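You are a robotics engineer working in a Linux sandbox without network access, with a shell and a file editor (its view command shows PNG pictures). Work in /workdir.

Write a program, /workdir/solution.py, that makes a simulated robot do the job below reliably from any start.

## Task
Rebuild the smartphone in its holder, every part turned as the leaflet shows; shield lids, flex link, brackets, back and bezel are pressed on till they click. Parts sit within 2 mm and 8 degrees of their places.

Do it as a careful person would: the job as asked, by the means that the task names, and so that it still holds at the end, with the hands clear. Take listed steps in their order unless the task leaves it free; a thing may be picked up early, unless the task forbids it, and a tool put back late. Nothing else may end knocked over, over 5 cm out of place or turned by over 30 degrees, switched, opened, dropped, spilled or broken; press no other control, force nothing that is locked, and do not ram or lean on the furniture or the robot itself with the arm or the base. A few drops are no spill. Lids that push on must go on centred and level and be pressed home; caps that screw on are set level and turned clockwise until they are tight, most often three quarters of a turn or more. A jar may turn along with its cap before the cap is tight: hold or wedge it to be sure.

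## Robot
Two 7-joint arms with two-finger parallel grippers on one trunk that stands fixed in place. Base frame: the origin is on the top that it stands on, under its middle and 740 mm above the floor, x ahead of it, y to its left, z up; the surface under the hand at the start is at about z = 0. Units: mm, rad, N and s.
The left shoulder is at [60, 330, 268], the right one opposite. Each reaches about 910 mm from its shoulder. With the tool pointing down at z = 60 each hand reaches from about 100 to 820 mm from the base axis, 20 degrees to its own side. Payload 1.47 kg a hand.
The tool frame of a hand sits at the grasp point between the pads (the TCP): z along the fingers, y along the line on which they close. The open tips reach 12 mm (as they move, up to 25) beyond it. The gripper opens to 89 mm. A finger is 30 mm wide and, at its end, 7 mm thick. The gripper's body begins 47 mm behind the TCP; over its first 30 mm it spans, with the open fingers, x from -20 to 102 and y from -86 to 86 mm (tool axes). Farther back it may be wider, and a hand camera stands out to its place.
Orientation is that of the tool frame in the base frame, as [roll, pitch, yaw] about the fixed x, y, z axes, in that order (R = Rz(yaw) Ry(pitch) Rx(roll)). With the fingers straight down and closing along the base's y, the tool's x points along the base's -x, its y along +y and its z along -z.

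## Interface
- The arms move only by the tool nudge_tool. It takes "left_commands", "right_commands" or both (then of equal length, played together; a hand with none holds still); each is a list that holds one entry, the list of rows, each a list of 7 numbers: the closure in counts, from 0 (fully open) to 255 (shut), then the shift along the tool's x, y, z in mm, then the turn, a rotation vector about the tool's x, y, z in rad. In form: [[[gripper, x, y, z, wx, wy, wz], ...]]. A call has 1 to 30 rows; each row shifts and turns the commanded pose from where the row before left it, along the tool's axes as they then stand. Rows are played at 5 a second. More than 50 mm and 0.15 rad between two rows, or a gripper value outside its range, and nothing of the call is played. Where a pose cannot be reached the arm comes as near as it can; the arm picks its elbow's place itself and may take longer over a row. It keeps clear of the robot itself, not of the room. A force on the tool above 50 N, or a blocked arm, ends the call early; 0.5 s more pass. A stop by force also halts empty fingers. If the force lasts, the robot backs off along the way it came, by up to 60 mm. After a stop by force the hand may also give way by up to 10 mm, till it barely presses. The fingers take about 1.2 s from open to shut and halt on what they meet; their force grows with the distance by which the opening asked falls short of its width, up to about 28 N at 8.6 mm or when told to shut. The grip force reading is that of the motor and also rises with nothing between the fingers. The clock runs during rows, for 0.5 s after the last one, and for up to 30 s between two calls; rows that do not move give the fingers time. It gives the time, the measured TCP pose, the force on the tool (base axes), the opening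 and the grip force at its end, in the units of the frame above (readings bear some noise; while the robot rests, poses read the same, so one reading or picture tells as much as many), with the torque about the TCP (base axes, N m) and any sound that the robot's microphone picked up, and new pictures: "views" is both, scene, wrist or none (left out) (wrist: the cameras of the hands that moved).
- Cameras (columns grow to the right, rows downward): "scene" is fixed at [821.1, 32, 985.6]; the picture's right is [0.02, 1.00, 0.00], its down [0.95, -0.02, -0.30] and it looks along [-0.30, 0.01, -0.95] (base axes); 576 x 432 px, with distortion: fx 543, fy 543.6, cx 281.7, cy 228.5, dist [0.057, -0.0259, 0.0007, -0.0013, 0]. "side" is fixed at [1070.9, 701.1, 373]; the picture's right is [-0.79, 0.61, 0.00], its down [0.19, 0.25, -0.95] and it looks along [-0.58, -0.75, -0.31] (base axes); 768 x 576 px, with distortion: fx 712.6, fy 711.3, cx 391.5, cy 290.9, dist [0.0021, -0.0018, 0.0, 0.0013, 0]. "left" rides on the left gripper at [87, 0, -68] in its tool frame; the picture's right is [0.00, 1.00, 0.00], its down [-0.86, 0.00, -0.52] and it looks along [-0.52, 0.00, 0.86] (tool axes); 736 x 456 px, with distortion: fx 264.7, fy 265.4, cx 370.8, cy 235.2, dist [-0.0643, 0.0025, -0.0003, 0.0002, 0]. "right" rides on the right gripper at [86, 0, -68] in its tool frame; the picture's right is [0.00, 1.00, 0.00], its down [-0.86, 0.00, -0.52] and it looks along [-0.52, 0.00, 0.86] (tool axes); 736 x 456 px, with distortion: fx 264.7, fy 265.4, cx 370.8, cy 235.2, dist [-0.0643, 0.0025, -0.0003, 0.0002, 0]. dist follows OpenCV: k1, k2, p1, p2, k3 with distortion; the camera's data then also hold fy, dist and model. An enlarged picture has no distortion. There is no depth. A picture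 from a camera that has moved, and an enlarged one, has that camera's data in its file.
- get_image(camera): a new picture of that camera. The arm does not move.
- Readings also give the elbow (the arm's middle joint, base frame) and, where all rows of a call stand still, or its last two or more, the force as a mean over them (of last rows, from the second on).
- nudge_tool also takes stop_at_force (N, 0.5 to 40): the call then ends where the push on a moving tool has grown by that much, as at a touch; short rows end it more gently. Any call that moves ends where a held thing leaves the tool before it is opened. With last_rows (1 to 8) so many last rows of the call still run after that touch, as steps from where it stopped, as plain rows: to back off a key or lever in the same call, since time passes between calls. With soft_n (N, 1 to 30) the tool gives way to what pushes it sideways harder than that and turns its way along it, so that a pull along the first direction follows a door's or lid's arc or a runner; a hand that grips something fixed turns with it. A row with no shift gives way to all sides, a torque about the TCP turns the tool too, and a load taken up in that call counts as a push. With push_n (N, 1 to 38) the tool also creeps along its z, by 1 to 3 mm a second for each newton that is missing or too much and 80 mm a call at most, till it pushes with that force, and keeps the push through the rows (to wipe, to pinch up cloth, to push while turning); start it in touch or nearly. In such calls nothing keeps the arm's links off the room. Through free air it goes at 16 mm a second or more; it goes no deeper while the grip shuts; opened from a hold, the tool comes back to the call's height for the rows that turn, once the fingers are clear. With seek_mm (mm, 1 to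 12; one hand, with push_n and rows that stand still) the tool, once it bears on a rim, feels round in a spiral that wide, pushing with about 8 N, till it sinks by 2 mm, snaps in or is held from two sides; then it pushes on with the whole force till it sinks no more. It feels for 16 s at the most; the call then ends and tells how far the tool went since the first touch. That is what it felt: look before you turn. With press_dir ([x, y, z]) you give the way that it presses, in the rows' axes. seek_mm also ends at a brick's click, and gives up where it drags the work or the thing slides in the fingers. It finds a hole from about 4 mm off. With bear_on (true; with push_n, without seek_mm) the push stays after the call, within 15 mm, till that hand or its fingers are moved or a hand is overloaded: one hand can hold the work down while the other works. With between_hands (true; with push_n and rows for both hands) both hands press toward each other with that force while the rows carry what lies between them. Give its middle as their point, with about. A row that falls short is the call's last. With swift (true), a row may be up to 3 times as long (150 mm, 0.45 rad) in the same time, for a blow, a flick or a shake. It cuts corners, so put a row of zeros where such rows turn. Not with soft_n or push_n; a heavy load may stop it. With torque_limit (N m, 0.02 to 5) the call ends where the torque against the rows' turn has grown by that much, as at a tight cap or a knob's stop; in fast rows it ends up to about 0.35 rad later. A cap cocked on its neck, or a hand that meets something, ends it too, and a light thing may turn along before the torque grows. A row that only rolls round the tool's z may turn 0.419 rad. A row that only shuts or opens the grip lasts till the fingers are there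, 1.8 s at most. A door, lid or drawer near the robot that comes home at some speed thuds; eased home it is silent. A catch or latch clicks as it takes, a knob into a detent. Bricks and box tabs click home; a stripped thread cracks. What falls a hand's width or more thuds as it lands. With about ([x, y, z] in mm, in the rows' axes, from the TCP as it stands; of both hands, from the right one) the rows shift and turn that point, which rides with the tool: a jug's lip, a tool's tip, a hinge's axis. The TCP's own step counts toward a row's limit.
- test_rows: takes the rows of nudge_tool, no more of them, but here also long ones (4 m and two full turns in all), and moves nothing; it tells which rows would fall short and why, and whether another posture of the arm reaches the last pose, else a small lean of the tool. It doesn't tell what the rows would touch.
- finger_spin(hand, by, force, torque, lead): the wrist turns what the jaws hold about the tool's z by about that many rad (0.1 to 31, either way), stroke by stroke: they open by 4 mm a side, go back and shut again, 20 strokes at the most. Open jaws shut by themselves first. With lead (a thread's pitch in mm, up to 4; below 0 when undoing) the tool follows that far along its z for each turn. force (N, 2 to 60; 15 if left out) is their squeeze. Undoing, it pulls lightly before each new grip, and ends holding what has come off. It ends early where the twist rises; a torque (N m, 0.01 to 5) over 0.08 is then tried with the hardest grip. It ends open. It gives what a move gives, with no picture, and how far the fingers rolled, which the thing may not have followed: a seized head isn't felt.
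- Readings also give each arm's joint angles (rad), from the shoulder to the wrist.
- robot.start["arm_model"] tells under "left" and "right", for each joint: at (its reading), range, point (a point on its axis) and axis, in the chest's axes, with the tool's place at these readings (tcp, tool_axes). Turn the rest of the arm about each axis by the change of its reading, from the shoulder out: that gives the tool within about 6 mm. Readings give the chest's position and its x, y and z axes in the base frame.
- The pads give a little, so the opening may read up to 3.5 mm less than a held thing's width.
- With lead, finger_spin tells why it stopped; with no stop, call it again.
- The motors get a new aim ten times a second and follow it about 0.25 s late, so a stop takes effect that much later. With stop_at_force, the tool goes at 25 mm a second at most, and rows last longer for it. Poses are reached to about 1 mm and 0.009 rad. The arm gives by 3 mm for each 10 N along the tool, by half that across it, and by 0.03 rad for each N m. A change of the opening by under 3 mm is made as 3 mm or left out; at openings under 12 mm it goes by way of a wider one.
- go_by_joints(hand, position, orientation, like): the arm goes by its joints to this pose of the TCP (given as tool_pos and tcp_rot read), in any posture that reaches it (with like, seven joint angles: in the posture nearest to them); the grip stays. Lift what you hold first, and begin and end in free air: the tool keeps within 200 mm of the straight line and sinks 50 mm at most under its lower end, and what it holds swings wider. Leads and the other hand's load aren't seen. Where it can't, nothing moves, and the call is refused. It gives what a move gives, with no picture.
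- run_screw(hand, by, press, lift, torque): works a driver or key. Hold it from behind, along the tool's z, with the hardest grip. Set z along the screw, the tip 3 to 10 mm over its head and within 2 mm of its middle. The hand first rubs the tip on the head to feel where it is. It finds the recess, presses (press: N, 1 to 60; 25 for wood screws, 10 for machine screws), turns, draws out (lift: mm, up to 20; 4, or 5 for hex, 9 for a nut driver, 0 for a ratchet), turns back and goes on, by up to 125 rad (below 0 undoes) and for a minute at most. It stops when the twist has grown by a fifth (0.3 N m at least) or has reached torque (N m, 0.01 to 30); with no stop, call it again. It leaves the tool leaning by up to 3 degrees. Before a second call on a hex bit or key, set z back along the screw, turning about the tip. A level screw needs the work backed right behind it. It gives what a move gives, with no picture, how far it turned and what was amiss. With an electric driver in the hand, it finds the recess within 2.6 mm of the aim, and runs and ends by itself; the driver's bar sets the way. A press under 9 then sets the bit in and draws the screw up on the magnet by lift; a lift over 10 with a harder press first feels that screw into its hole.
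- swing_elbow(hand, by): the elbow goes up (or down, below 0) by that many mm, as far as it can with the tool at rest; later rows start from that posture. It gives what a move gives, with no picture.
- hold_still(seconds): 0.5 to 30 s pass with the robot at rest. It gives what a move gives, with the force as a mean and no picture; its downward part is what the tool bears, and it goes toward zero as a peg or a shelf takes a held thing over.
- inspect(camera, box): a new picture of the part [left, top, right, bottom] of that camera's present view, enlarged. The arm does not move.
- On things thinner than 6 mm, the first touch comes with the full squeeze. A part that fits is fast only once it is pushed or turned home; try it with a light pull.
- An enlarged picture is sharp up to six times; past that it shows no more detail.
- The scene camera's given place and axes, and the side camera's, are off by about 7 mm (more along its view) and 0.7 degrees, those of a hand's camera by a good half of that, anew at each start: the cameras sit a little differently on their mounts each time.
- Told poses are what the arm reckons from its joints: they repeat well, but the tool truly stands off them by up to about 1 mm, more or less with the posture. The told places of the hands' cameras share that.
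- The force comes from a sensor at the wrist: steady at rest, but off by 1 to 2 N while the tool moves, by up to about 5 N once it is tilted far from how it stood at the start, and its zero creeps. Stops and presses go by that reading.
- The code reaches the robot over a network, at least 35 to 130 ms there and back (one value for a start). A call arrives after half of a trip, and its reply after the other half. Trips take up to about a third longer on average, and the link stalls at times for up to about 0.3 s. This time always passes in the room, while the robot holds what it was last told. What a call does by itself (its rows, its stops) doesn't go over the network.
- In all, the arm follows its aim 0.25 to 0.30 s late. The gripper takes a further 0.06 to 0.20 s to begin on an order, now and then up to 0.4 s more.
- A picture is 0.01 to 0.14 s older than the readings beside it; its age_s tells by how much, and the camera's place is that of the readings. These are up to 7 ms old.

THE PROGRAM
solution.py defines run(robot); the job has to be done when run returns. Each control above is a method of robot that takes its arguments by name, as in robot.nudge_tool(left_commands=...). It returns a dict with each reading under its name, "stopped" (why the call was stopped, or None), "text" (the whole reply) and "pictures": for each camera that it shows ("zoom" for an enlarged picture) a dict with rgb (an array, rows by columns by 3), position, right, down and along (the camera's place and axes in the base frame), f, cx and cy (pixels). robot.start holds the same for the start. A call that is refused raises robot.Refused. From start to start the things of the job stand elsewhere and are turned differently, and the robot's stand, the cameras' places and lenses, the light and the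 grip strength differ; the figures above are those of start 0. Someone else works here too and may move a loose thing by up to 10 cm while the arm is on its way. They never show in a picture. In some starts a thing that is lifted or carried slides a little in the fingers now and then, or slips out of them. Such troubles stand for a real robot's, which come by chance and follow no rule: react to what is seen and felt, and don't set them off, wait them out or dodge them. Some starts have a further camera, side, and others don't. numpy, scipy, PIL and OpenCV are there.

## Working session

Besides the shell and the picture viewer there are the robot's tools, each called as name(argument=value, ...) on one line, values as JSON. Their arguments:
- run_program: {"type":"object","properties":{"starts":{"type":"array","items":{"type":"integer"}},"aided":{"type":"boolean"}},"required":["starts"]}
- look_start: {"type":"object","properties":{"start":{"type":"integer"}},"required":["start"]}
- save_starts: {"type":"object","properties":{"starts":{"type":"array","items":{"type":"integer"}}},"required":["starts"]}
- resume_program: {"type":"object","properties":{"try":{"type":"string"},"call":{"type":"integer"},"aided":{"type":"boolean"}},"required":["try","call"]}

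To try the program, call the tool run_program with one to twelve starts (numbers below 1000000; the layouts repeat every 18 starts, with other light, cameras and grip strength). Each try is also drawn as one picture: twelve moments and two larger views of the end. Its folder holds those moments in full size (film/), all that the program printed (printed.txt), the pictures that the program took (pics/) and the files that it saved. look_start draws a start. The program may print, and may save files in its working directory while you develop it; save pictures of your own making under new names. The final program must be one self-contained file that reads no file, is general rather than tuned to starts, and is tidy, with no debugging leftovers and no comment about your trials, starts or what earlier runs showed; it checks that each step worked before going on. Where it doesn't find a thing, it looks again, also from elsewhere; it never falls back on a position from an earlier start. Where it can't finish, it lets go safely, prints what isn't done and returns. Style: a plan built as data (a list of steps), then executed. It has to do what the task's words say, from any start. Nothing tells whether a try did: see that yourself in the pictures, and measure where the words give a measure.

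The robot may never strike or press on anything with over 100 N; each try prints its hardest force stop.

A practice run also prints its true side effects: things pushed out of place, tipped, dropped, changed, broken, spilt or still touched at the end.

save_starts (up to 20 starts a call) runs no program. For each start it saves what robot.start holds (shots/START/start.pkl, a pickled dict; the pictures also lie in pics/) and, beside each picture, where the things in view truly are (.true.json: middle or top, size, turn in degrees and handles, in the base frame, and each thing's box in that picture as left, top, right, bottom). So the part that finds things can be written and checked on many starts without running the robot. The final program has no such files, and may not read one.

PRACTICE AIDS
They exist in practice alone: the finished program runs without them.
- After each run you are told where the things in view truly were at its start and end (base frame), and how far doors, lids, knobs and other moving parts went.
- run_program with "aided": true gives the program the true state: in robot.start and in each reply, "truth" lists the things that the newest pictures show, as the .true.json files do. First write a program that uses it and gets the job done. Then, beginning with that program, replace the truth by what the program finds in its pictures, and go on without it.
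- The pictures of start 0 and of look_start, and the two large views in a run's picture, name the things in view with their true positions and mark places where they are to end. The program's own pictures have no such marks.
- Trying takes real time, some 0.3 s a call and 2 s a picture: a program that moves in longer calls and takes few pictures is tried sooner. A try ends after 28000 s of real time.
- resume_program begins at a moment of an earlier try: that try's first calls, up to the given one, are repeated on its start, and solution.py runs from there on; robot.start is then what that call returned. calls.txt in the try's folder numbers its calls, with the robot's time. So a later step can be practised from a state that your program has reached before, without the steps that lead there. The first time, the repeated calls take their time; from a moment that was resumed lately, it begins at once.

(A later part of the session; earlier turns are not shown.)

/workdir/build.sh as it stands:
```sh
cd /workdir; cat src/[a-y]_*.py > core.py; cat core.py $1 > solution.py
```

View /workdir/tmp/a.png

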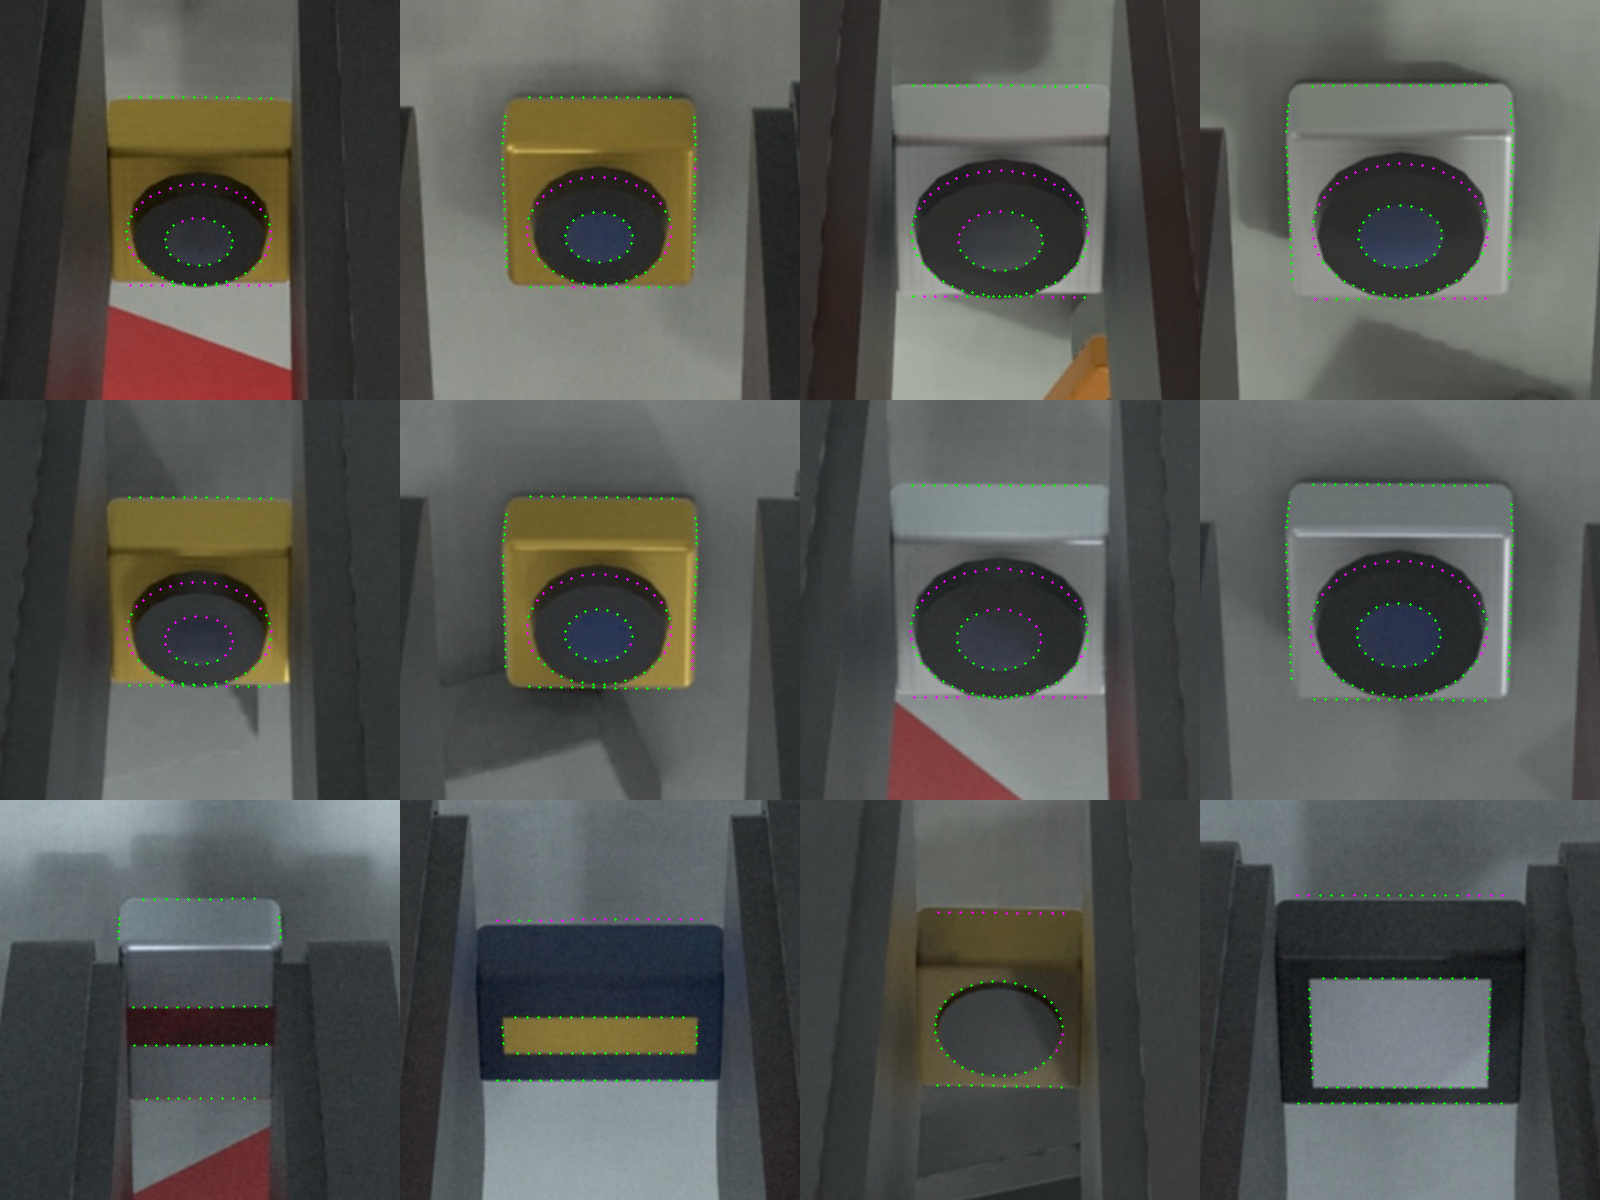

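```bash
cd /workdir; wc -l src/*.py; cat b.sh; cat x_none.py
```

```text
   174 src/a_geom.py
   254 src/b_model.py
   155 src/c_parts.py
    63 src/d_0kin.py
   249 src/d_arm.py
   210 src/e_sight.py
   116 src/f_grasp.py
   199 src/g_bench.py
   167 src/h_stock.py
   366 src/i_job.py
    66 src/j_plan.py
  2019 total
cd /workdir; cat x_base.py $* > tmp/x.py; sh build.sh tmp/x.py; python -c "import solution"
```

```bash
cd /workdir; cat src/a_geom.py src/b_model.py
```

```text
"""Rebuild the smartphone in its holder, step by step as the leaflet shows."""
import copy
import itertools
from dataclasses import dataclass
from functools import cached_property, partial

import cv2
import numpy as np
from scipy.spatial.transform import Rotation


class Setback(Exception):
    """A step did not work and may be tried anew."""


# ---------------------------------------------------------------- geometry

X, Y, Z = np.eye(3)


def unit(v):
    return v / np.maximum(np.linalg.norm(v, axis=-1, keepdims=True), 1e-12)


def turn(rotvec):
    return cv2.Rodrigues(np.asarray(rotvec, float))[0]


def rotvec_of(R):
    return Rotation.from_matrix(R).as_rotvec()


def wrap(angle, period=2 * np.pi):
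    return (angle + period / 2) % period - period / 2


def apart(a, b):
    """The distance between two places as seen from above."""
    return np.hypot(a[0] - b[0], a[1] - b[1])


class Pose:
    """A rigid placement: axes R and origin p."""

    def __init__(self, p=(0, 0, 0), R=np.eye(3)):
        self.p, self.R = np.array(p, float), np.array(R, float)

    def __matmul__(self, other):
        return Pose(self.p + self.R @ other.p, self.R @ other.R)

    def __call__(self, points):
        return np.asarray(points, float) @ self.R.T + self.p

    @property
    def inv(self):
        return Pose(-self.R.T @ self.p, self.R.T)

    @property
    def yaw(self):
        return np.arctan2(self.R[1, 0], self.R[0, 0])

    @property
    def tilt(self):
        return np.arccos(np.clip(self.R[2, 2], -1, 1))

    def moved(self, shift, rotvec=(0, 0, 0)):
        """Shifted and turned about its own origin, both in the outer axes."""
        return Pose(self.p + shift, turn(rotvec) @ self.R)


def flat(x, y, z, yaw=0.0):
    return Pose((x, y, z), turn(yaw * Z))


@dataclass
class Block:
    """An oriented box that hides things or stands in the way."""
    pose: Pose
    half: np.ndarray

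    def corners(self):
        return self.pose(np.array(list(itertools.product((-1, 1), repeat=3))) * self.half)

    def distance(self, points):
        return np.linalg.norm(np.maximum(np.abs(self.pose.inv(points)) - self.half, 0), axis=-1)

    def crossed(self, points, eye, margin=0.0):
        """Which of the lines from the points to the eye pass through the box."""
        local = self.pose.inv
        a = local(points)
        d = local(eye) - a
        d[np.abs(d) < 1e-9] = 1e-9
        t = np.stack([(s * (self.half + margin) - a) / d for s in (-1, 1)])
        enter, leave = t.min(0).max(1), t.max(0).min(1)
        return (enter < leave) & (leave > 0) & (enter < 1)

    def headroom(self, points, margin):
        """How far the points can sink before one that is within margin of the box's outline meets its top."""
        local = flat(*self.pose.p, self.pose.yaw).inv
        half = np.abs(local.R @ self.pose.R) @ self.half
        q = local(points)
        return np.min(q[np.all(np.abs(q[:, :2]) < half[:2] + margin, axis=1), 2], initial=np.inf) - half[2]


def headroom(points, blocks, margin):
    middle = points.mean(0)
    radius = np.linalg.norm(points - middle, axis=1).max() + 2 * margin
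    return min((b.headroom(points, margin) for b in blocks
                if np.hypot(*(b.pose.p - middle)[:2]) < radius + np.linalg.norm(b.half)), default=np.inf)


def block(pose, lo, hi):
    lo, hi = np.array(lo, float), np.array(hi, float)
    return Block(pose @ Pose((lo + hi) / 2), np.abs(hi - lo) / 2)


class View:
    """An undistorted picture from a hand's camera, with the boxes that stand before it."""

    def __init__(self, picture, tool, camera, zoom, blocks):
        self.tool, self.told_f, self.blocks = tool, picture["f"], blocks
        self.centre = np.array([picture["cx"], picture["cy"]])
        self.rgb = cv2.GaussianBlur(np.asarray(picture["rgb"], np.float32), (0, 0), 0.7)
        self.size = np.array(self.rgb.shape[1::-1])
        self.correct(camera, zoom)

    @cached_property
    def field(self):
        return cv2.GaussianBlur(edge_field(np.sqrt(self.rgb + 10), 0.02), (0, 0), 2)

    def correct(self, camera, zoom):
        self.pose, self.f = self.tool @ camera, self.told_f * zoom

    def relative_to(self, pose):
        """The same view in the axes of a pose."""
        view = copy.copy(self)
        view.pose, view.blocks = pose.inv @ self.pose, [Block(pose.inv @ b.pose, b.half) for b in self.blocks]
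        return view

    def project(self, points):
        q = (points - self.pose.p) @ self.pose.R
        return self.centre + self.f * q[..., :2] / np.maximum(q[..., 2:], 1.0)

    def on_plane(self, pixels, z):
        q = (np.atleast_2d(pixels) - self.centre) / self.f
        d = np.column_stack([q, np.ones(len(q))]) @ self.pose.R.T
        return self.pose.p + d * (z - self.pose.p[2]) / np.minimum(d[:, 2:], -1e-3)

    def pixels_per_mm(self, point):
        return self.f / max((point - self.pose.p) @ self.pose.R[:, 2], 1.0)

    def inside(self, pixels, border=4):
        return np.all((pixels > border) & (pixels < self.size - 1 - border), axis=-1)

    def sees(self, points, blocks=(), margin=0.4):
        seen = self.inside(self.project(points))
        for b in (*self.blocks, *blocks):
            seen &= ~b.crossed(points, self.pose.p, margin)
        return seen

    def hidden(self, pixels):
        """Which pixels show the boxes that stand before the camera."""
        mask = np.zeros(self.size[::-1], np.uint8)
        for b in self.blocks:
            outline = cv2.convexHull(np.clip(self.project(b.corners()), -9999, 9999).astype(np.int32))
            cv2.fillConvexPoly(mask, outline, 1)
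        cells = np.clip(pixels, 0, self.size - 1).astype(int)
        return cv2.dilate(mask, np.ones((9, 9)))[cells[..., 1], cells[..., 0]] > 0

    def sample(self, pixels):
        shape = pixels.shape[:-1]
        grid = pixels.reshape(shape[0], -1, 2).astype(np.float32)
        out = cv2.remap(self.rgb, grid, None, cv2.INTER_LINEAR, borderMode=cv2.BORDER_REPLICATE)
        return out.reshape(*shape, 3)


# ---------------------------------------------------------------- shapes and their edges

@dataclass
class Box:
    """A solid piece of a thing; bevel is the radius of its edges, corner that of its outline."""
    x: float
    y: float
    w: float
    h: float
    z0: float
    z1: float
    colour: str = None
    bevel: float = 0.0
    corner: float = 0.0
    outline: bool = True


@dataclass
class Mark:
    """A flat patch on top of a thing: a rectangle, or a disc of diameter w where h is None."""
    x: float
    y: float
    w: float
    h: float
    z: float
    colour: str = None
    sides: str = "+x-x+y-y"

    def holds(self, points, margin):
        d = np.abs(points[:, :2] - (self.x, self.y))
        if self.h is None:
            return np.hypot(*d.T) < self.w / 2 + margin
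        return np.all(d < np.array([self.w, self.h]) / 2 + margin, axis=1)


def spread(length, step):
    count = max(2, int(round(length / step)))
    return ((np.arange(count) + 0.5) / count - 0.5) * length


class Shape:
    """The edges and colours by which a thing is recognised. Its origin is the middle of its underside."""

    def __init__(self, *pieces, step=None):
        self.boxes = [p for p in pieces if isinstance(p, Box)]
        self.marks = [p for p in pieces if isinstance(p, Mark)]
        lo = np.min([(b.x - b.w / 2, b.y - b.h / 2, b.z0) for b in self.boxes], axis=0)
        hi = np.max([(b.x + b.w / 2, b.y + b.h / 2, b.z1) for b in self.boxes], axis=0)
        self.size, self.middle = hi - lo, (hi + lo) / 2
        self.radius = np.hypot(*self.size[:2]) / 2
        step = step or float(np.clip(self.radius / 14, 0.7, 2.0))
        rows = []
        for index, piece in enumerate(pieces):
            edges = self._box_edges if isinstance(piece, Box) else self._mark_edges
            rows += [np.hstack([*row, index]) for row in edges(piece, step)]
        rows = np.array(rows)
        self.point, self.along, self.face_a, self.face_b = (rows[:, i:i + 3] for i in (0, 3, 6, 9))
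        self.bevel, self.is_mark, self.piece = rows[:, 12], rows[:, 13] > 0, rows[:, 14].astype(int)
        self.pieces = pieces
        self.opaque = [(pieces.index(box), own) for box, own in zip(self.boxes, self.blocks(Pose()))
                       if len(self.boxes) > 1 and (box.outline or box.colour)]
        rows = np.array([np.hstack([*row, index]) for index, piece in enumerate(pieces) if piece.colour
                         for row in self._surface(piece, 1.5 * step)]).reshape(-1, 7)
        for index, mark in enumerate(pieces):
            if isinstance(mark, Mark):
                rows = rows[~(mark.holds(rows, 0.4) & (rows[:, 5] > 0) & (rows[:, 6] < index))]
        self.dot, self.facing, self.owner = rows[:, :3], rows[:, 3:6], rows[:, 6].astype(int)

    @staticmethod
    def _surface(piece, step):
        if isinstance(piece, Mark):
            dots = np.array([(piece.x + x, piece.y + y, piece.z) for x in spread(piece.w - 0.8, step)
                             for y in spread((piece.h or piece.w) - 0.8, step)])
            return [(dot, Z) for dot in dots[piece.holds(dots, -0.4)]]
        middle = np.array([piece.x, piece.y, (piece.z0 + piece.z1) / 2])
        size = np.array([piece.w, piece.h, piece.z1 - piece.z0])
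        return [(middle + sign * size * out / 2 + a * np.roll(out, 1) + b * np.roll(out, 2), sign * out)
                for out in np.eye(3) for sign in (-1, 1)
                for a in spread(0.85 * size @ np.roll(out, 1), step) for b in spread(0.85 * size @ np.roll(out, 2), step)]

    @staticmethod
    def _box_edges(box, step):
        if not box.outline:
            return
        middle = np.array([box.x, box.y, (box.z0 + box.z1) / 2])
        half = np.array([box.w, box.h, box.z1 - box.z0]) / 2
        corner = max(box.corner, box.bevel)
        for k, (i, j) in enumerate(((1, 2), (0, 2), (0, 1))):
            radius, end = (corner, box.bevel) if k == 2 else (box.bevel, corner)
            length = 2 * (half[k] - end) - 0.6
            if length < 1.0:
                continue
            for si, sj in itertools.product((-1, 1), repeat=2):
                a, b, along = si * np.eye(3)[i], sj * np.eye(3)[j], np.eye(3)[k]
                base = middle + a * (half[i] - radius) + b * (half[j] - radius)
                for t in spread(length, step):
                    yield base + t * along, along, a, b, radius, 0

    @staticmethod
    def _mark_edges(mark, step):
        middle = np.array([mark.x, mark.y, mark.z])
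        if mark.h is None:
            for angle in spread(2 * np.pi, min(2 * step / mark.w, 1.0)):
                out = np.array([np.cos(angle), np.sin(angle), 0])
                yield middle + out * mark.w / 2, np.cross(Z, out), Z, out, 0, 1
            return
        for name, out, depth, length in (("+x", X, mark.w, mark.h), ("-x", -X, mark.w, mark.h),
                                         ("+y", Y, mark.h, mark.w), ("-y", -Y, mark.h, mark.w)):
            if name in mark.sides:
                for t in spread(length - min(1.0, length / 3), step):
                    yield middle + out * depth / 2 + t * np.cross(Z, out), np.cross(Z, out), Z, out, 0, 1

    def bounds(self, pose):
        return Block(pose @ Pose(self.middle), self.size / 2)

    def blocks(self, pose):
        return [block(pose, (b.x - b.w / 2, b.y - b.h / 2, b.z0), (b.x + b.w / 2, b.y + b.h / 2, b.z1))
                for b in self.boxes]

    def contour(self, eye):
        """Index, place and outward direction of the edge points that show from an eye in the shape's axes."""
        sight = unit(eye - self.point)
        a, b = np.sum(sight * self.face_a, 1), np.sum(sight * self.face_b, 1)
        shown = np.where(self.is_mark, a > 0.2, a * b < 0)
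        out = unit(np.cross(self.along, sight))
        out *= np.sign(np.sum(out * (self.face_b + self.face_a * ~self.is_mark[:, None]), 1))[:, None]
        points = self.point + out * self.bevel[:, None]
        index = np.flatnonzero(shown & self._clear(points + 0.3 * (sight + out), self.piece, eye))
        return index, points[index], out[index]

    def _clear(self, points, owners, eye):
        clear = np.ones(len(points), bool)
        for index, own in self.opaque:
            clear &= ~own.crossed(points, eye, -0.1) | (owners == index)
        return clear

    def colours(self, view, pose, blocks=()):
        """For each coloured piece that shows: the name of its colour, and the colours that the view has there."""
        eye = pose.inv(view.pose.p)
        shown = (np.sum(unit(eye - self.dot) * self.facing, 1) > 0.3) & self._clear(self.dot, self.owner, eye)
        shown &= view.sees(pose(self.dot), blocks)
        return [(self.pieces[index].colour, view.sample(view.project(pose(self.dot[shown & (self.owner == index)]))))
                for index in np.unique(self.owner[shown])]


@dataclass
class Edges:
    """Edge points of a shape and where a view shows them."""
    view: View
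    trust: np.ndarray
    points: np.ndarray
    normals: np.ndarray
    found: np.ndarray
    weight: np.ndarray

    def misses(self, pose):
        return np.sum((self.view.project(pose(self.points)) - self.found) * self.normals, 1)


def find_edges(view, shape, pose, reach, blocks=()):
    """Look across every visible edge of the shape, up to reach pixels away, for the step in colour."""
    index, points, out = shape.contour(pose.inv(view.pose.p))
    seen = view.sees(pose(points), blocks)
    index, points, out = index[seen], points[seen], out[seen]
    pixels = view.project(pose(points))
    if not len(index):
        return Edges(view, np.zeros(0), points, pixels, pixels, np.zeros(0))
    along = unit(view.project(pose(points + 0.1 * shape.along[index])) - pixels)
    normals = along[:, ::-1] * (1, -1)
    normals *= np.sign(np.sum((view.project(pose(points + out)) - pixels) * normals, 1))[:, None]
    t = np.arange(-np.ceil(reach) - 1.5, np.ceil(reach) + 1.6, 0.5)
    line = pixels[:, None] + normals[:, None] * t[:, None]
    profile = sum(view.sample(line + k * along[:, None]) for k in (-2, -1, 0, 1, 2)) / 5
    slope = np.linalg.norm(profile[:, 3:] - profile[:, :-3], axis=2)
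    t = (t[3:] + t[:-3]) / 2
    left, peak, right = slope[:, :-2], slope[:, 1:-1], slope[:, 2:]
    merit = np.where((peak >= left) & (peak >= right), np.sqrt(peak) * np.exp(-0.5 * (t[1:-1] / reach) ** 2), 0)
    row, k = np.arange(len(index)), merit.argmax(1)
    left, peak, right = left[row, k], peak[row, k], right[row, k]
    shift = t[1:-1][k] + 0.5 * np.clip(0.5 * (left - right) / np.minimum(left - 2 * peak + right, -1e-6), -1, 1)
    weight = np.clip((peak - 3) / 9, 0, 1) * (merit[row, k] > 0)
    trust = np.where(shape.is_mark[index], 1, 0.4)
    return Edges(view, trust, points, normals, pixels + normals * shift[:, None], weight)


def solve(misses, x, weight, prior, scale, rounds=2):
    """Robust least squares: misses(x) in pixels, with prior(x) in standard deviations."""
    for _ in range(rounds):
        def both(y):
            return np.concatenate([misses(y), prior(y)])
        r = both(x)
        J = np.column_stack([(both(x + 1e-5 * e) - r) / 1e-5 for e in np.eye(len(x))])
        step, w = np.zeros(len(x)), np.ones(len(r))
        for _ in range(5):
            w[:len(weight)] = weight / (1 + ((r + J @ step)[:len(weight)] / scale) ** 2) / scale ** 2 / 4
            step = -np.linalg.solve(J.T @ (J * w[:, None]) + 1e-9 * np.eye(len(x)), J.T @ (w * r))
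        x = x + step
    return x


def fit(views, shape, pose, slack=(3, 3, 3, 0.1, 0.1, 0.2), reaches=(6, 3, 2, 1.5), blocks=(), riders=()):
    """The pose at which the shape's edges match the views, and the share of them that do.

    slack tells how far (mm, rad, outer axes) the answer may stray from the given pose;
    riders are further shapes, each with its place on the first.
    """
    members = [(shape, Pose()), *riders]
    middle = Pose(shape.middle)

    def placed(x):
        return (pose @ middle).moved(x[:3], x[3:]) @ middle.inv

    def misses(x):
        whole = placed(x)
        return np.concatenate([e.misses(whole @ place) for e, place in edges])

    x = np.zeros(6)
    for reach in reaches:
        solids = [member.blocks(placed(x) @ place) for member, place in members]
        edges = [(find_edges(view, member, placed(x) @ place, reach,
                             [*blocks, *(b for other in solids if other is not own for b in other)]), place)
                 for view in views for (member, place), own in zip(members, solids)]
        weight = np.concatenate([e.weight * e.trust for e, _ in edges])
        if len(weight) < 8:
            return pose, 0.0
        x = solve(misses, x, weight, lambda y: y / slack, reach / 3, rounds=1)
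    hits = [e.weight * (np.abs(e.misses(placed(x) @ place)) < 0.8 + 0.12 * e.view.pixels_per_mm(pose.p))
            for e, place in edges]
    return placed(x), float(np.concatenate(hits).mean())


NEUTRAL = np.array([-0.06, 0.02])
HUES = {"black": (0, 0), "silver": (0, 0), "white": (0, 0), "gold": (0.17, -0.72), "copper": (0.43, -0.62),
        "red": (0.9, 0), "purple": (0.2, 0.42), "blue": (-0.28, 0.4), "teal": (-0.8, 0), "green": (-0.4, -0.16)}


def likeness(name, rgb):
    """How well (0 to 1) colours suit their name; glare may wash a colour out."""
    hue, light = np.array(HUES[name]), rgb.max(1)
    tint = np.log((rgb[:, ::2] + 8) / (rgb[:, 1:2] + 8)) - NEUTRAL
    strength = np.clip(tint @ hue / (hue @ hue + 1e-9), np.interp(light, (190, 245), (0.5, 0)), 1.8)
    suits = np.exp(-0.5 * np.sum((tint - strength[:, None] * hue) ** 2, 1) / (0.16 + 0.1 * strength * np.linalg.norm(hue)) ** 2)
    if name == "black":
        return suits * np.interp(light, (120, 190), (1, 0))
    return suits * (1 if hue.any() else np.interp(light, (50, 100), (0, 1)))


def colour_score(views, shape, pose, blocks=()):
    """How well the views show the shape's colours in their places; small pieces count for more than their size."""
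    pieces = [likeness(*piece) for view in views for piece in shape.colours(view, pose, blocks)]
    weights = np.sqrt([len(piece) for piece in pieces])
    return float(weights @ [piece.mean() for piece in pieces] / weights.sum()) if pieces else 0.0
```

```bash
cd /workdir; cat src/c_parts.py src/d_0kin.py
```

```text
# ---------------------------------------------------------------- the phone, as the leaflet shows it
# Places are in the frame's axes: x to the right, y to the top end, z up from the frame's face.

POCKET_DEPTH, PLAY, BOARD_TOP, GUIDE_HEIGHT = 2.2, 0.25, 3.2, 2.1
FRAME_HEIGHT, STAND_HEIGHT = 26.0, 9.0
SIGNS = (-1, 1)


@dataclass(eq=False)
class Part:
    """A part and how it goes in."""
    name: str
    shape: Shape
    seat: tuple
    turns: int = 2                  # ways round that look alike
    clicks: bool = False
    tippy: bool = False             # a finger that meets it may flip it out of its seat
    tall: bool = False              # it can be taken again from the rim of its seat
    depth: float = 3.5              # how far the finger tips reach down its sides
    rim: float = POCKET_DEPTH       # height of the walls that guide it
    sides: tuple = (0, 1, 2, 3)     # quarter turns of the hand in which it may be taken
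    spots: tuple = ((0, 0),)        # where it is pressed
    ends: int = 1                   # how many of its boxes have a seat of their own
    body: Box = None                # what the fingers take
    top: float = None               # height at which it is pressed
    foot: tuple = None              # what goes between the walls

    def __post_init__(self):
        self.body = self.body or self.shape.boxes[0]
        self.foot = self.foot or (self.body.w, self.body.h)
        self.top = self.top or self.shape.size[2]

    def seats(self):
        return [flat(*self.seat, 2 * np.pi * k / self.turns) for k in range(self.turns)]

    @property
    def large(self):
        return self.shape.radius > 20

    def corners(self):
        return np.array([(i * self.foot[0] / 2, j * self.foot[1] / 2, 0) for i in SIGNS for j in SIGNS])

    def misfit(self, pose, goal):
        """The largest sideways error of a corner of its foot."""
        return np.abs(goal.inv(pose(self.corners())) - self.corners())[:, :2].max()

    def offset(self, pose):
        """How far a corner of its foot is from its place, given its pose in the frame's axes; height counts less."""
        errors = (seat.inv(pose(self.corners())) - self.corners() for seat in self.seats())
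        return min(np.abs(error * (1, 1, 0.65)).max() for error in errors)


def guide(x, y, w, h, z, height=GUIDE_HEIGHT, colour=None):
    return Box(x, y, w, h, z, z + height, colour, outline=False)


def corner_guides(x, y, w, h, z, height=GUIDE_HEIGHT, colour=None):
    return [piece for i in SIGNS for j in SIGNS for piece in (
        guide(x + i * (w / 2 + 1), y + j * (h / 2 - 0.6), 1.4, 4.4, z, height, colour),
        guide(x + i * (w / 2 - 0.6), y + j * (h / 2 + 1), 4.4, 1.4, z, height, colour))]


def socket(y):
    return [Mark(0, y, 10.05, 2.6, BOARD_TOP + 0.1, "gold"),
            *(guide(i * 6.5, y, 1.4, 7, BOARD_TOP, colour="black") for i in SIGNS)]


def module(name, x, y, w, h, height, colour, *marks):
    shape = Shape(Box(0, 0, w, h, 0, height, colour, bevel=0.85), *marks)
    return Part(name, shape, (x, y, -POCKET_DEPTH), turns=4 if w == h else 2, tippy=True, tall=True)


def board(name, x, y, w, h, rim, colour, *pieces):
    shape = Shape(Box(0, 0, w + 2 * rim, h + 2 * rim, POCKET_DEPTH, BOARD_TOP, colour, bevel=0.3, corner=1.3),
                  Box(0, 0, w, h, 0, POCKET_DEPTH, outline=False), *pieces)
    return Part(name, shape, (x, y, -POCKET_DEPTH), turns=1, depth=2.8, sides=(1, 3), foot=(w, h))


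def lid(name, x, w, h, colour):
    shape = Shape(Box(0, 0, w, h, 0, 3, colour, bevel=0.6),
                  *(Mark(i * (w / 2 - 3), j * (h / 2 - 3), 1.2, None, 3.05) for i in SIGNS for j in SIGNS))
    return Part(name, shape, (x, 39, BOARD_TOP - POCKET_DEPTH), clicks=True, depth=3.1)


def bracket(name, y, h, colour):
    shape = Shape(Box(0, 0, 59.4, h, 4.4, 5.4, colour, bevel=0.2),
                  *(Box(i * 28.7, 0, 2, h, 0, 4.4, colour, bevel=0.2) for i in SIGNS))
    return Part(name, shape, (0, y, 0), clicks=True, tall=True, sides=(1, 3), body=Box(0, 0, 59.4, h, 0, 5.4))


EARPIECE = module("earpiece", 20.5, 59, 12, 9, 5, "white", Mark(0, 0, 8.05, 5.05, 5.1, "black"))
FRONT_CAMERA = module("front camera", 8, 59, 8, 10, 6, "black", Mark(0, 0, 5.05, 6.05, 6.1, "copper"))
WIDE_CAMERA = module("wide camera", -4.5, 59, 12, 12, 5.5, "gold", Box(0, 0, 7, 7, 5.5, 6.8, outline=False),
                     Mark(0, 0, 9, None, 6.3, "black"), Mark(0, 0, 4.2, None, 6.8, "blue"))
MAIN_CAMERA = module("main camera", -20, 59, 14, 14, 5.5, "silver", Box(0, 0, 9, 9, 5.5, 6.8, outline=False),
                     Mark(0, 0, 11, None, 6.3, "black"), Mark(0, 0, 5.2, None, 6.8, "blue"))
CHARGING_BOARD = board("charging board", 0, -57, 20, 14, 1, "blue", *socket(4),
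                       Box(0, -5.5, 8.9, 6.9, BOARD_TOP, 6, "silver", bevel=0.9))
JACK = module("headphone jack", 19, -57, 9, 16, 6, "blue", Mark(0, 0, 3.05, 12.05, 6.1, "gold"))
RINGER = module("ringer", -20, -57, 13, 16, 6, "black", Mark(0, 0, 9.05, 11.05, 6.1, "silver"))
VIBRATOR = module("vibration unit", 23, -35, 10, 13, 5, "silver", Mark(0, 0, 10, 3.05, 5.1, "red", "+y-y"))
ANTENNA = module("antenna", 23, -14.5, 8, 20, 5, "purple", Mark(0, 0, 2.05, 16.05, 5.1, "gold"))
FINGERPRINT = module("fingerprint sensor", 23, 6, 11, 11, 5, "gold", Mark(0, 0, 8, None, 5.1, "black"))
MAIN_BOARD = board("main board", 0, 34, 50, 26, 2, "green", *socket(-10.5),
                   Mark(-13, 5, 14.05, 9.05, BOARD_TOP + 0.1, "black"),
                   Mark(14, 5, 9.05, 7.05, BOARD_TOP + 0.1, "black"),
                   *corner_guides(-13, 5, 20, 13, BOARD_TOP, colour="gold"),
                   *corner_guides(14, 5, 15, 11, BOARD_TOP, colour="gold"))
BATTERY = Part("battery", Shape(Box(0, 0, 42, 60, 0, 5, "black", bevel=0.8), Mark(0, 26.5, 42, 7, 5.1, "gold", "-y")),
               (-6, -15, -POCKET_DEPTH), turns=1)
FLEX = Part("flex link", Shape(*(Box(0, i * 38.25, 11, 7, 0, 3, "black", bevel=0.4) for i in SIGNS),
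                               *(Mark(0, i * 38.25, 9.05, 5.05, 3.1, "silver") for i in SIGNS),
                               Box(0, 0, 9, 69.5, 2.5, 2.9, outline=False), Mark(0, 0, 9, 69.5, 2.9, "copper", "+x-x")),
            (0, -14.75, BOARD_TOP - POCKET_DEPTH), clicks=True, depth=3.3, sides=(1, 3),
            spots=((0, 0), (0, 38.25), (0, -38.25)), ends=2, foot=(11, 83.5))
SMALL_LID = lid("small shield lid", 14, 15, 11, "copper")
LARGE_LID = lid("large shield lid", -13, 20, 13, "silver")
BLACK_BRACKET = bracket("black bracket", -53, 14, "black")
SILVER_BRACKET = bracket("silver bracket", 23.5, 8.6, "silver")
BACK = Part("back", Shape(Box(0, 0, 64, 140, 0, 6.7, "teal", bevel=0.5, corner=2.5),
                          Mark(-20, 59, 11, None, 6.75, "black"), Mark(-4.5, 59, 8.9, None, 6.75, "black"),
                          Mark(23, 6, 9, None, 6.75), *corner_guides(-12.25, 59, 33, 17, 6.7, 1.4)),
            (0, 0, 0), turns=1, clicks=True, tall=True, depth=5, top=6.7)
BEZEL = Part("bezel", Shape(Box(0, 0, 33, 17, 0, 2.6, "black", bevel=0.5, corner=3),
                            *(Mark(i * 7.75, 0, d, None, z) for i in SIGNS for d, z in ((11.1, 2.6), (7.8, 3.0)))),
             (-12.25, 59, 6.7), clicks=True, depth=3.1, rim=1.4)

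LEAFLET = [
    (EARPIECE, FRONT_CAMERA, WIDE_CAMERA, MAIN_CAMERA),
    (CHARGING_BOARD, JACK, RINGER),
    (VIBRATOR, ANTENNA, FINGERPRINT),
    (MAIN_BOARD,),
    (BATTERY,),
    (SMALL_LID, LARGE_LID, FLEX),
    (BLACK_BRACKET, SILVER_BRACKET),
    (BACK,),
    (BEZEL,),
]
PARTS = [part for panel in LEAFLET for part in panel]

FRAME = Shape(
    Box(0, 0, 64, 140, -6, 0, outline=False),
    Box(0, 0, 110, 190, -26, -14, bevel=0.85, corner=6),
    *(Box(0, i * 76, 39, 12, -14, -1, outline=False) for i in SIGNS),
    Box(0, -91, 16, 18, -14, 2, outline=False),
    *(guide(i * 30, y, 1.4, 4, 0) for i in SIGNS for y in (48, -43)),
    *(guide(i * 12, j * 68, 3.2, 1.4, 0) for i in SIGNS for j in SIGNS),
    *(Mark(*p.seat[:2], p.foot[0] + 2 * PLAY, p.foot[1] + 2 * PLAY, 0) for p in PARTS if not p.clicks),
    step=1.5)
HOLDER = Shape(*FRAME.pieces, Mark(0, 0, 68, 144, 0), step=2)

SHEET = Shape(Box(0, 0, 420, 297, 0, 0.1, outline=False), Mark(0, 0, 420, 297, 0), step=8)
SHEET_LEAN = Pose(10 * Z, turn(np.pi / 2 * Z) @ turn(1.035 * X)) @ Pose((0, 148.5, 0))


# ---------------------------------------------------------------- an arm's joints
# Links are stood in for by balls (x, y, z, radius): the left upper arm from its shoulder, the hand from the TCP.

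UPPER_ARM = np.array([(0, -45, z, 68) for z in range(0, 151, 25)] + [(0, 0, z, 55) for z in range(100, 301, 25)])
HAND = np.array([*((x, y, z, radius) for x, z, radius in ((0, -55, 22), (78, -72, 26)) for y in (-30, 0, 30)),
                 (0, -20, -105, 40), (0, 20, -105, 40), (0, 0, -160, 48), (0, 0, -235, 60)])
WRIST_RADIUS = 65.0


class Chain:
    """The kinematics of one arm, from the robot's own description of it."""

    def __init__(self, start, side):
        model, chest = start["arm_model"][side], Pose(start["chest position"], np.transpose(start["chest axes"]))
        self.points, self.axes = chest(model["point"]), unit(np.array(model["axis"]) @ chest.R.T)
        self.at, self.limits = np.array(model["at"]), np.array(model["range"])
        self.rest = chest @ Pose(model["tcp"], Rotation.from_matrix(np.transpose(model["tool_axes"])).as_matrix())
        self.shoulder, self.sign = self.points[1], np.sign(self.points[1][1])

    def shifts(self, joints):
        """How each link has moved from where the description has it."""
        turns = [turn(axis * angle) for axis, angle in zip(self.axes, joints - self.at)]
        return [*itertools.accumulate((Pose(p - R @ p, R) for p, R in zip(self.points, turns)), Pose.__matmul__)]

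    def tool(self, joints):
        return self.shifts(joints)[-1] @ self.rest

    def balls(self, joints):
        """The middles and radii of the balls that stand in for the upper arm, the wrist and the hand."""
        shifts = self.shifts(joints)
        upper = Pose(self.shoulder, turn(self.axes[0] * joints[0]) @ turn(joints[1] * Y) * (1, self.sign, 1))
        middles = upper(UPPER_ARM[:, :3]), shifts[4](self.points[5]), (shifts[-1] @ self.rest)(HAND[:, :3])
        return np.vstack(middles), np.r_[UPPER_ARM[:, 3], WRIST_RADIUS, HAND[:, 3]]

    def room(self, joints, obstacle):
        middles, radii = self.balls(joints)
        return np.min(obstacle.distance(middles) - radii)

    def under_wrist(self, joints):
        return self.shifts(joints)[4](self.points[5])[2] - WRIST_RADIUS

    def solve(self, tool, swivel):
        """The joint angles for a tool pose with the third joint at swivel, or None; at 0 the elbow is up."""
        dx, dy, _ = tool.p - self.shoulder
        bearing = np.arctan2(dy, dx)
        joints = np.array([-self.sign * bearing - 0.7 * swivel, 0.4, swivel, 1.8, 0, 0.9,
                           self.sign * wrap(heading(tool) - bearing - np.pi)])
        for _ in range(20):
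            shifts = self.shifts(joints)
            now = shifts[-1] @ self.rest
            error = np.r_[tool.p - now.p, 300 * rotvec_of(tool.R @ now.R.T)]
            if np.abs(error).max() < 0.5:
                joints = wrap(joints)
                spare = np.minimum(joints - self.limits[:, 0], self.limits[:, 1] - joints)
                return joints if spare.min() > 0.1 else None
            axes = np.array([s.R @ axis for s, axis in zip(shifts, self.axes)])
            levers = now.p - [s(point) for s, point in zip(shifts, self.points)]
            J = np.hstack([np.cross(axes, levers), 300 * axes]).T * (np.arange(7) != 2)
            step = np.linalg.solve(J.T @ J + 30 * np.eye(7), J.T @ error)
            joints = joints + step / max(1, np.abs(step).max() / 0.5)
        return None
```

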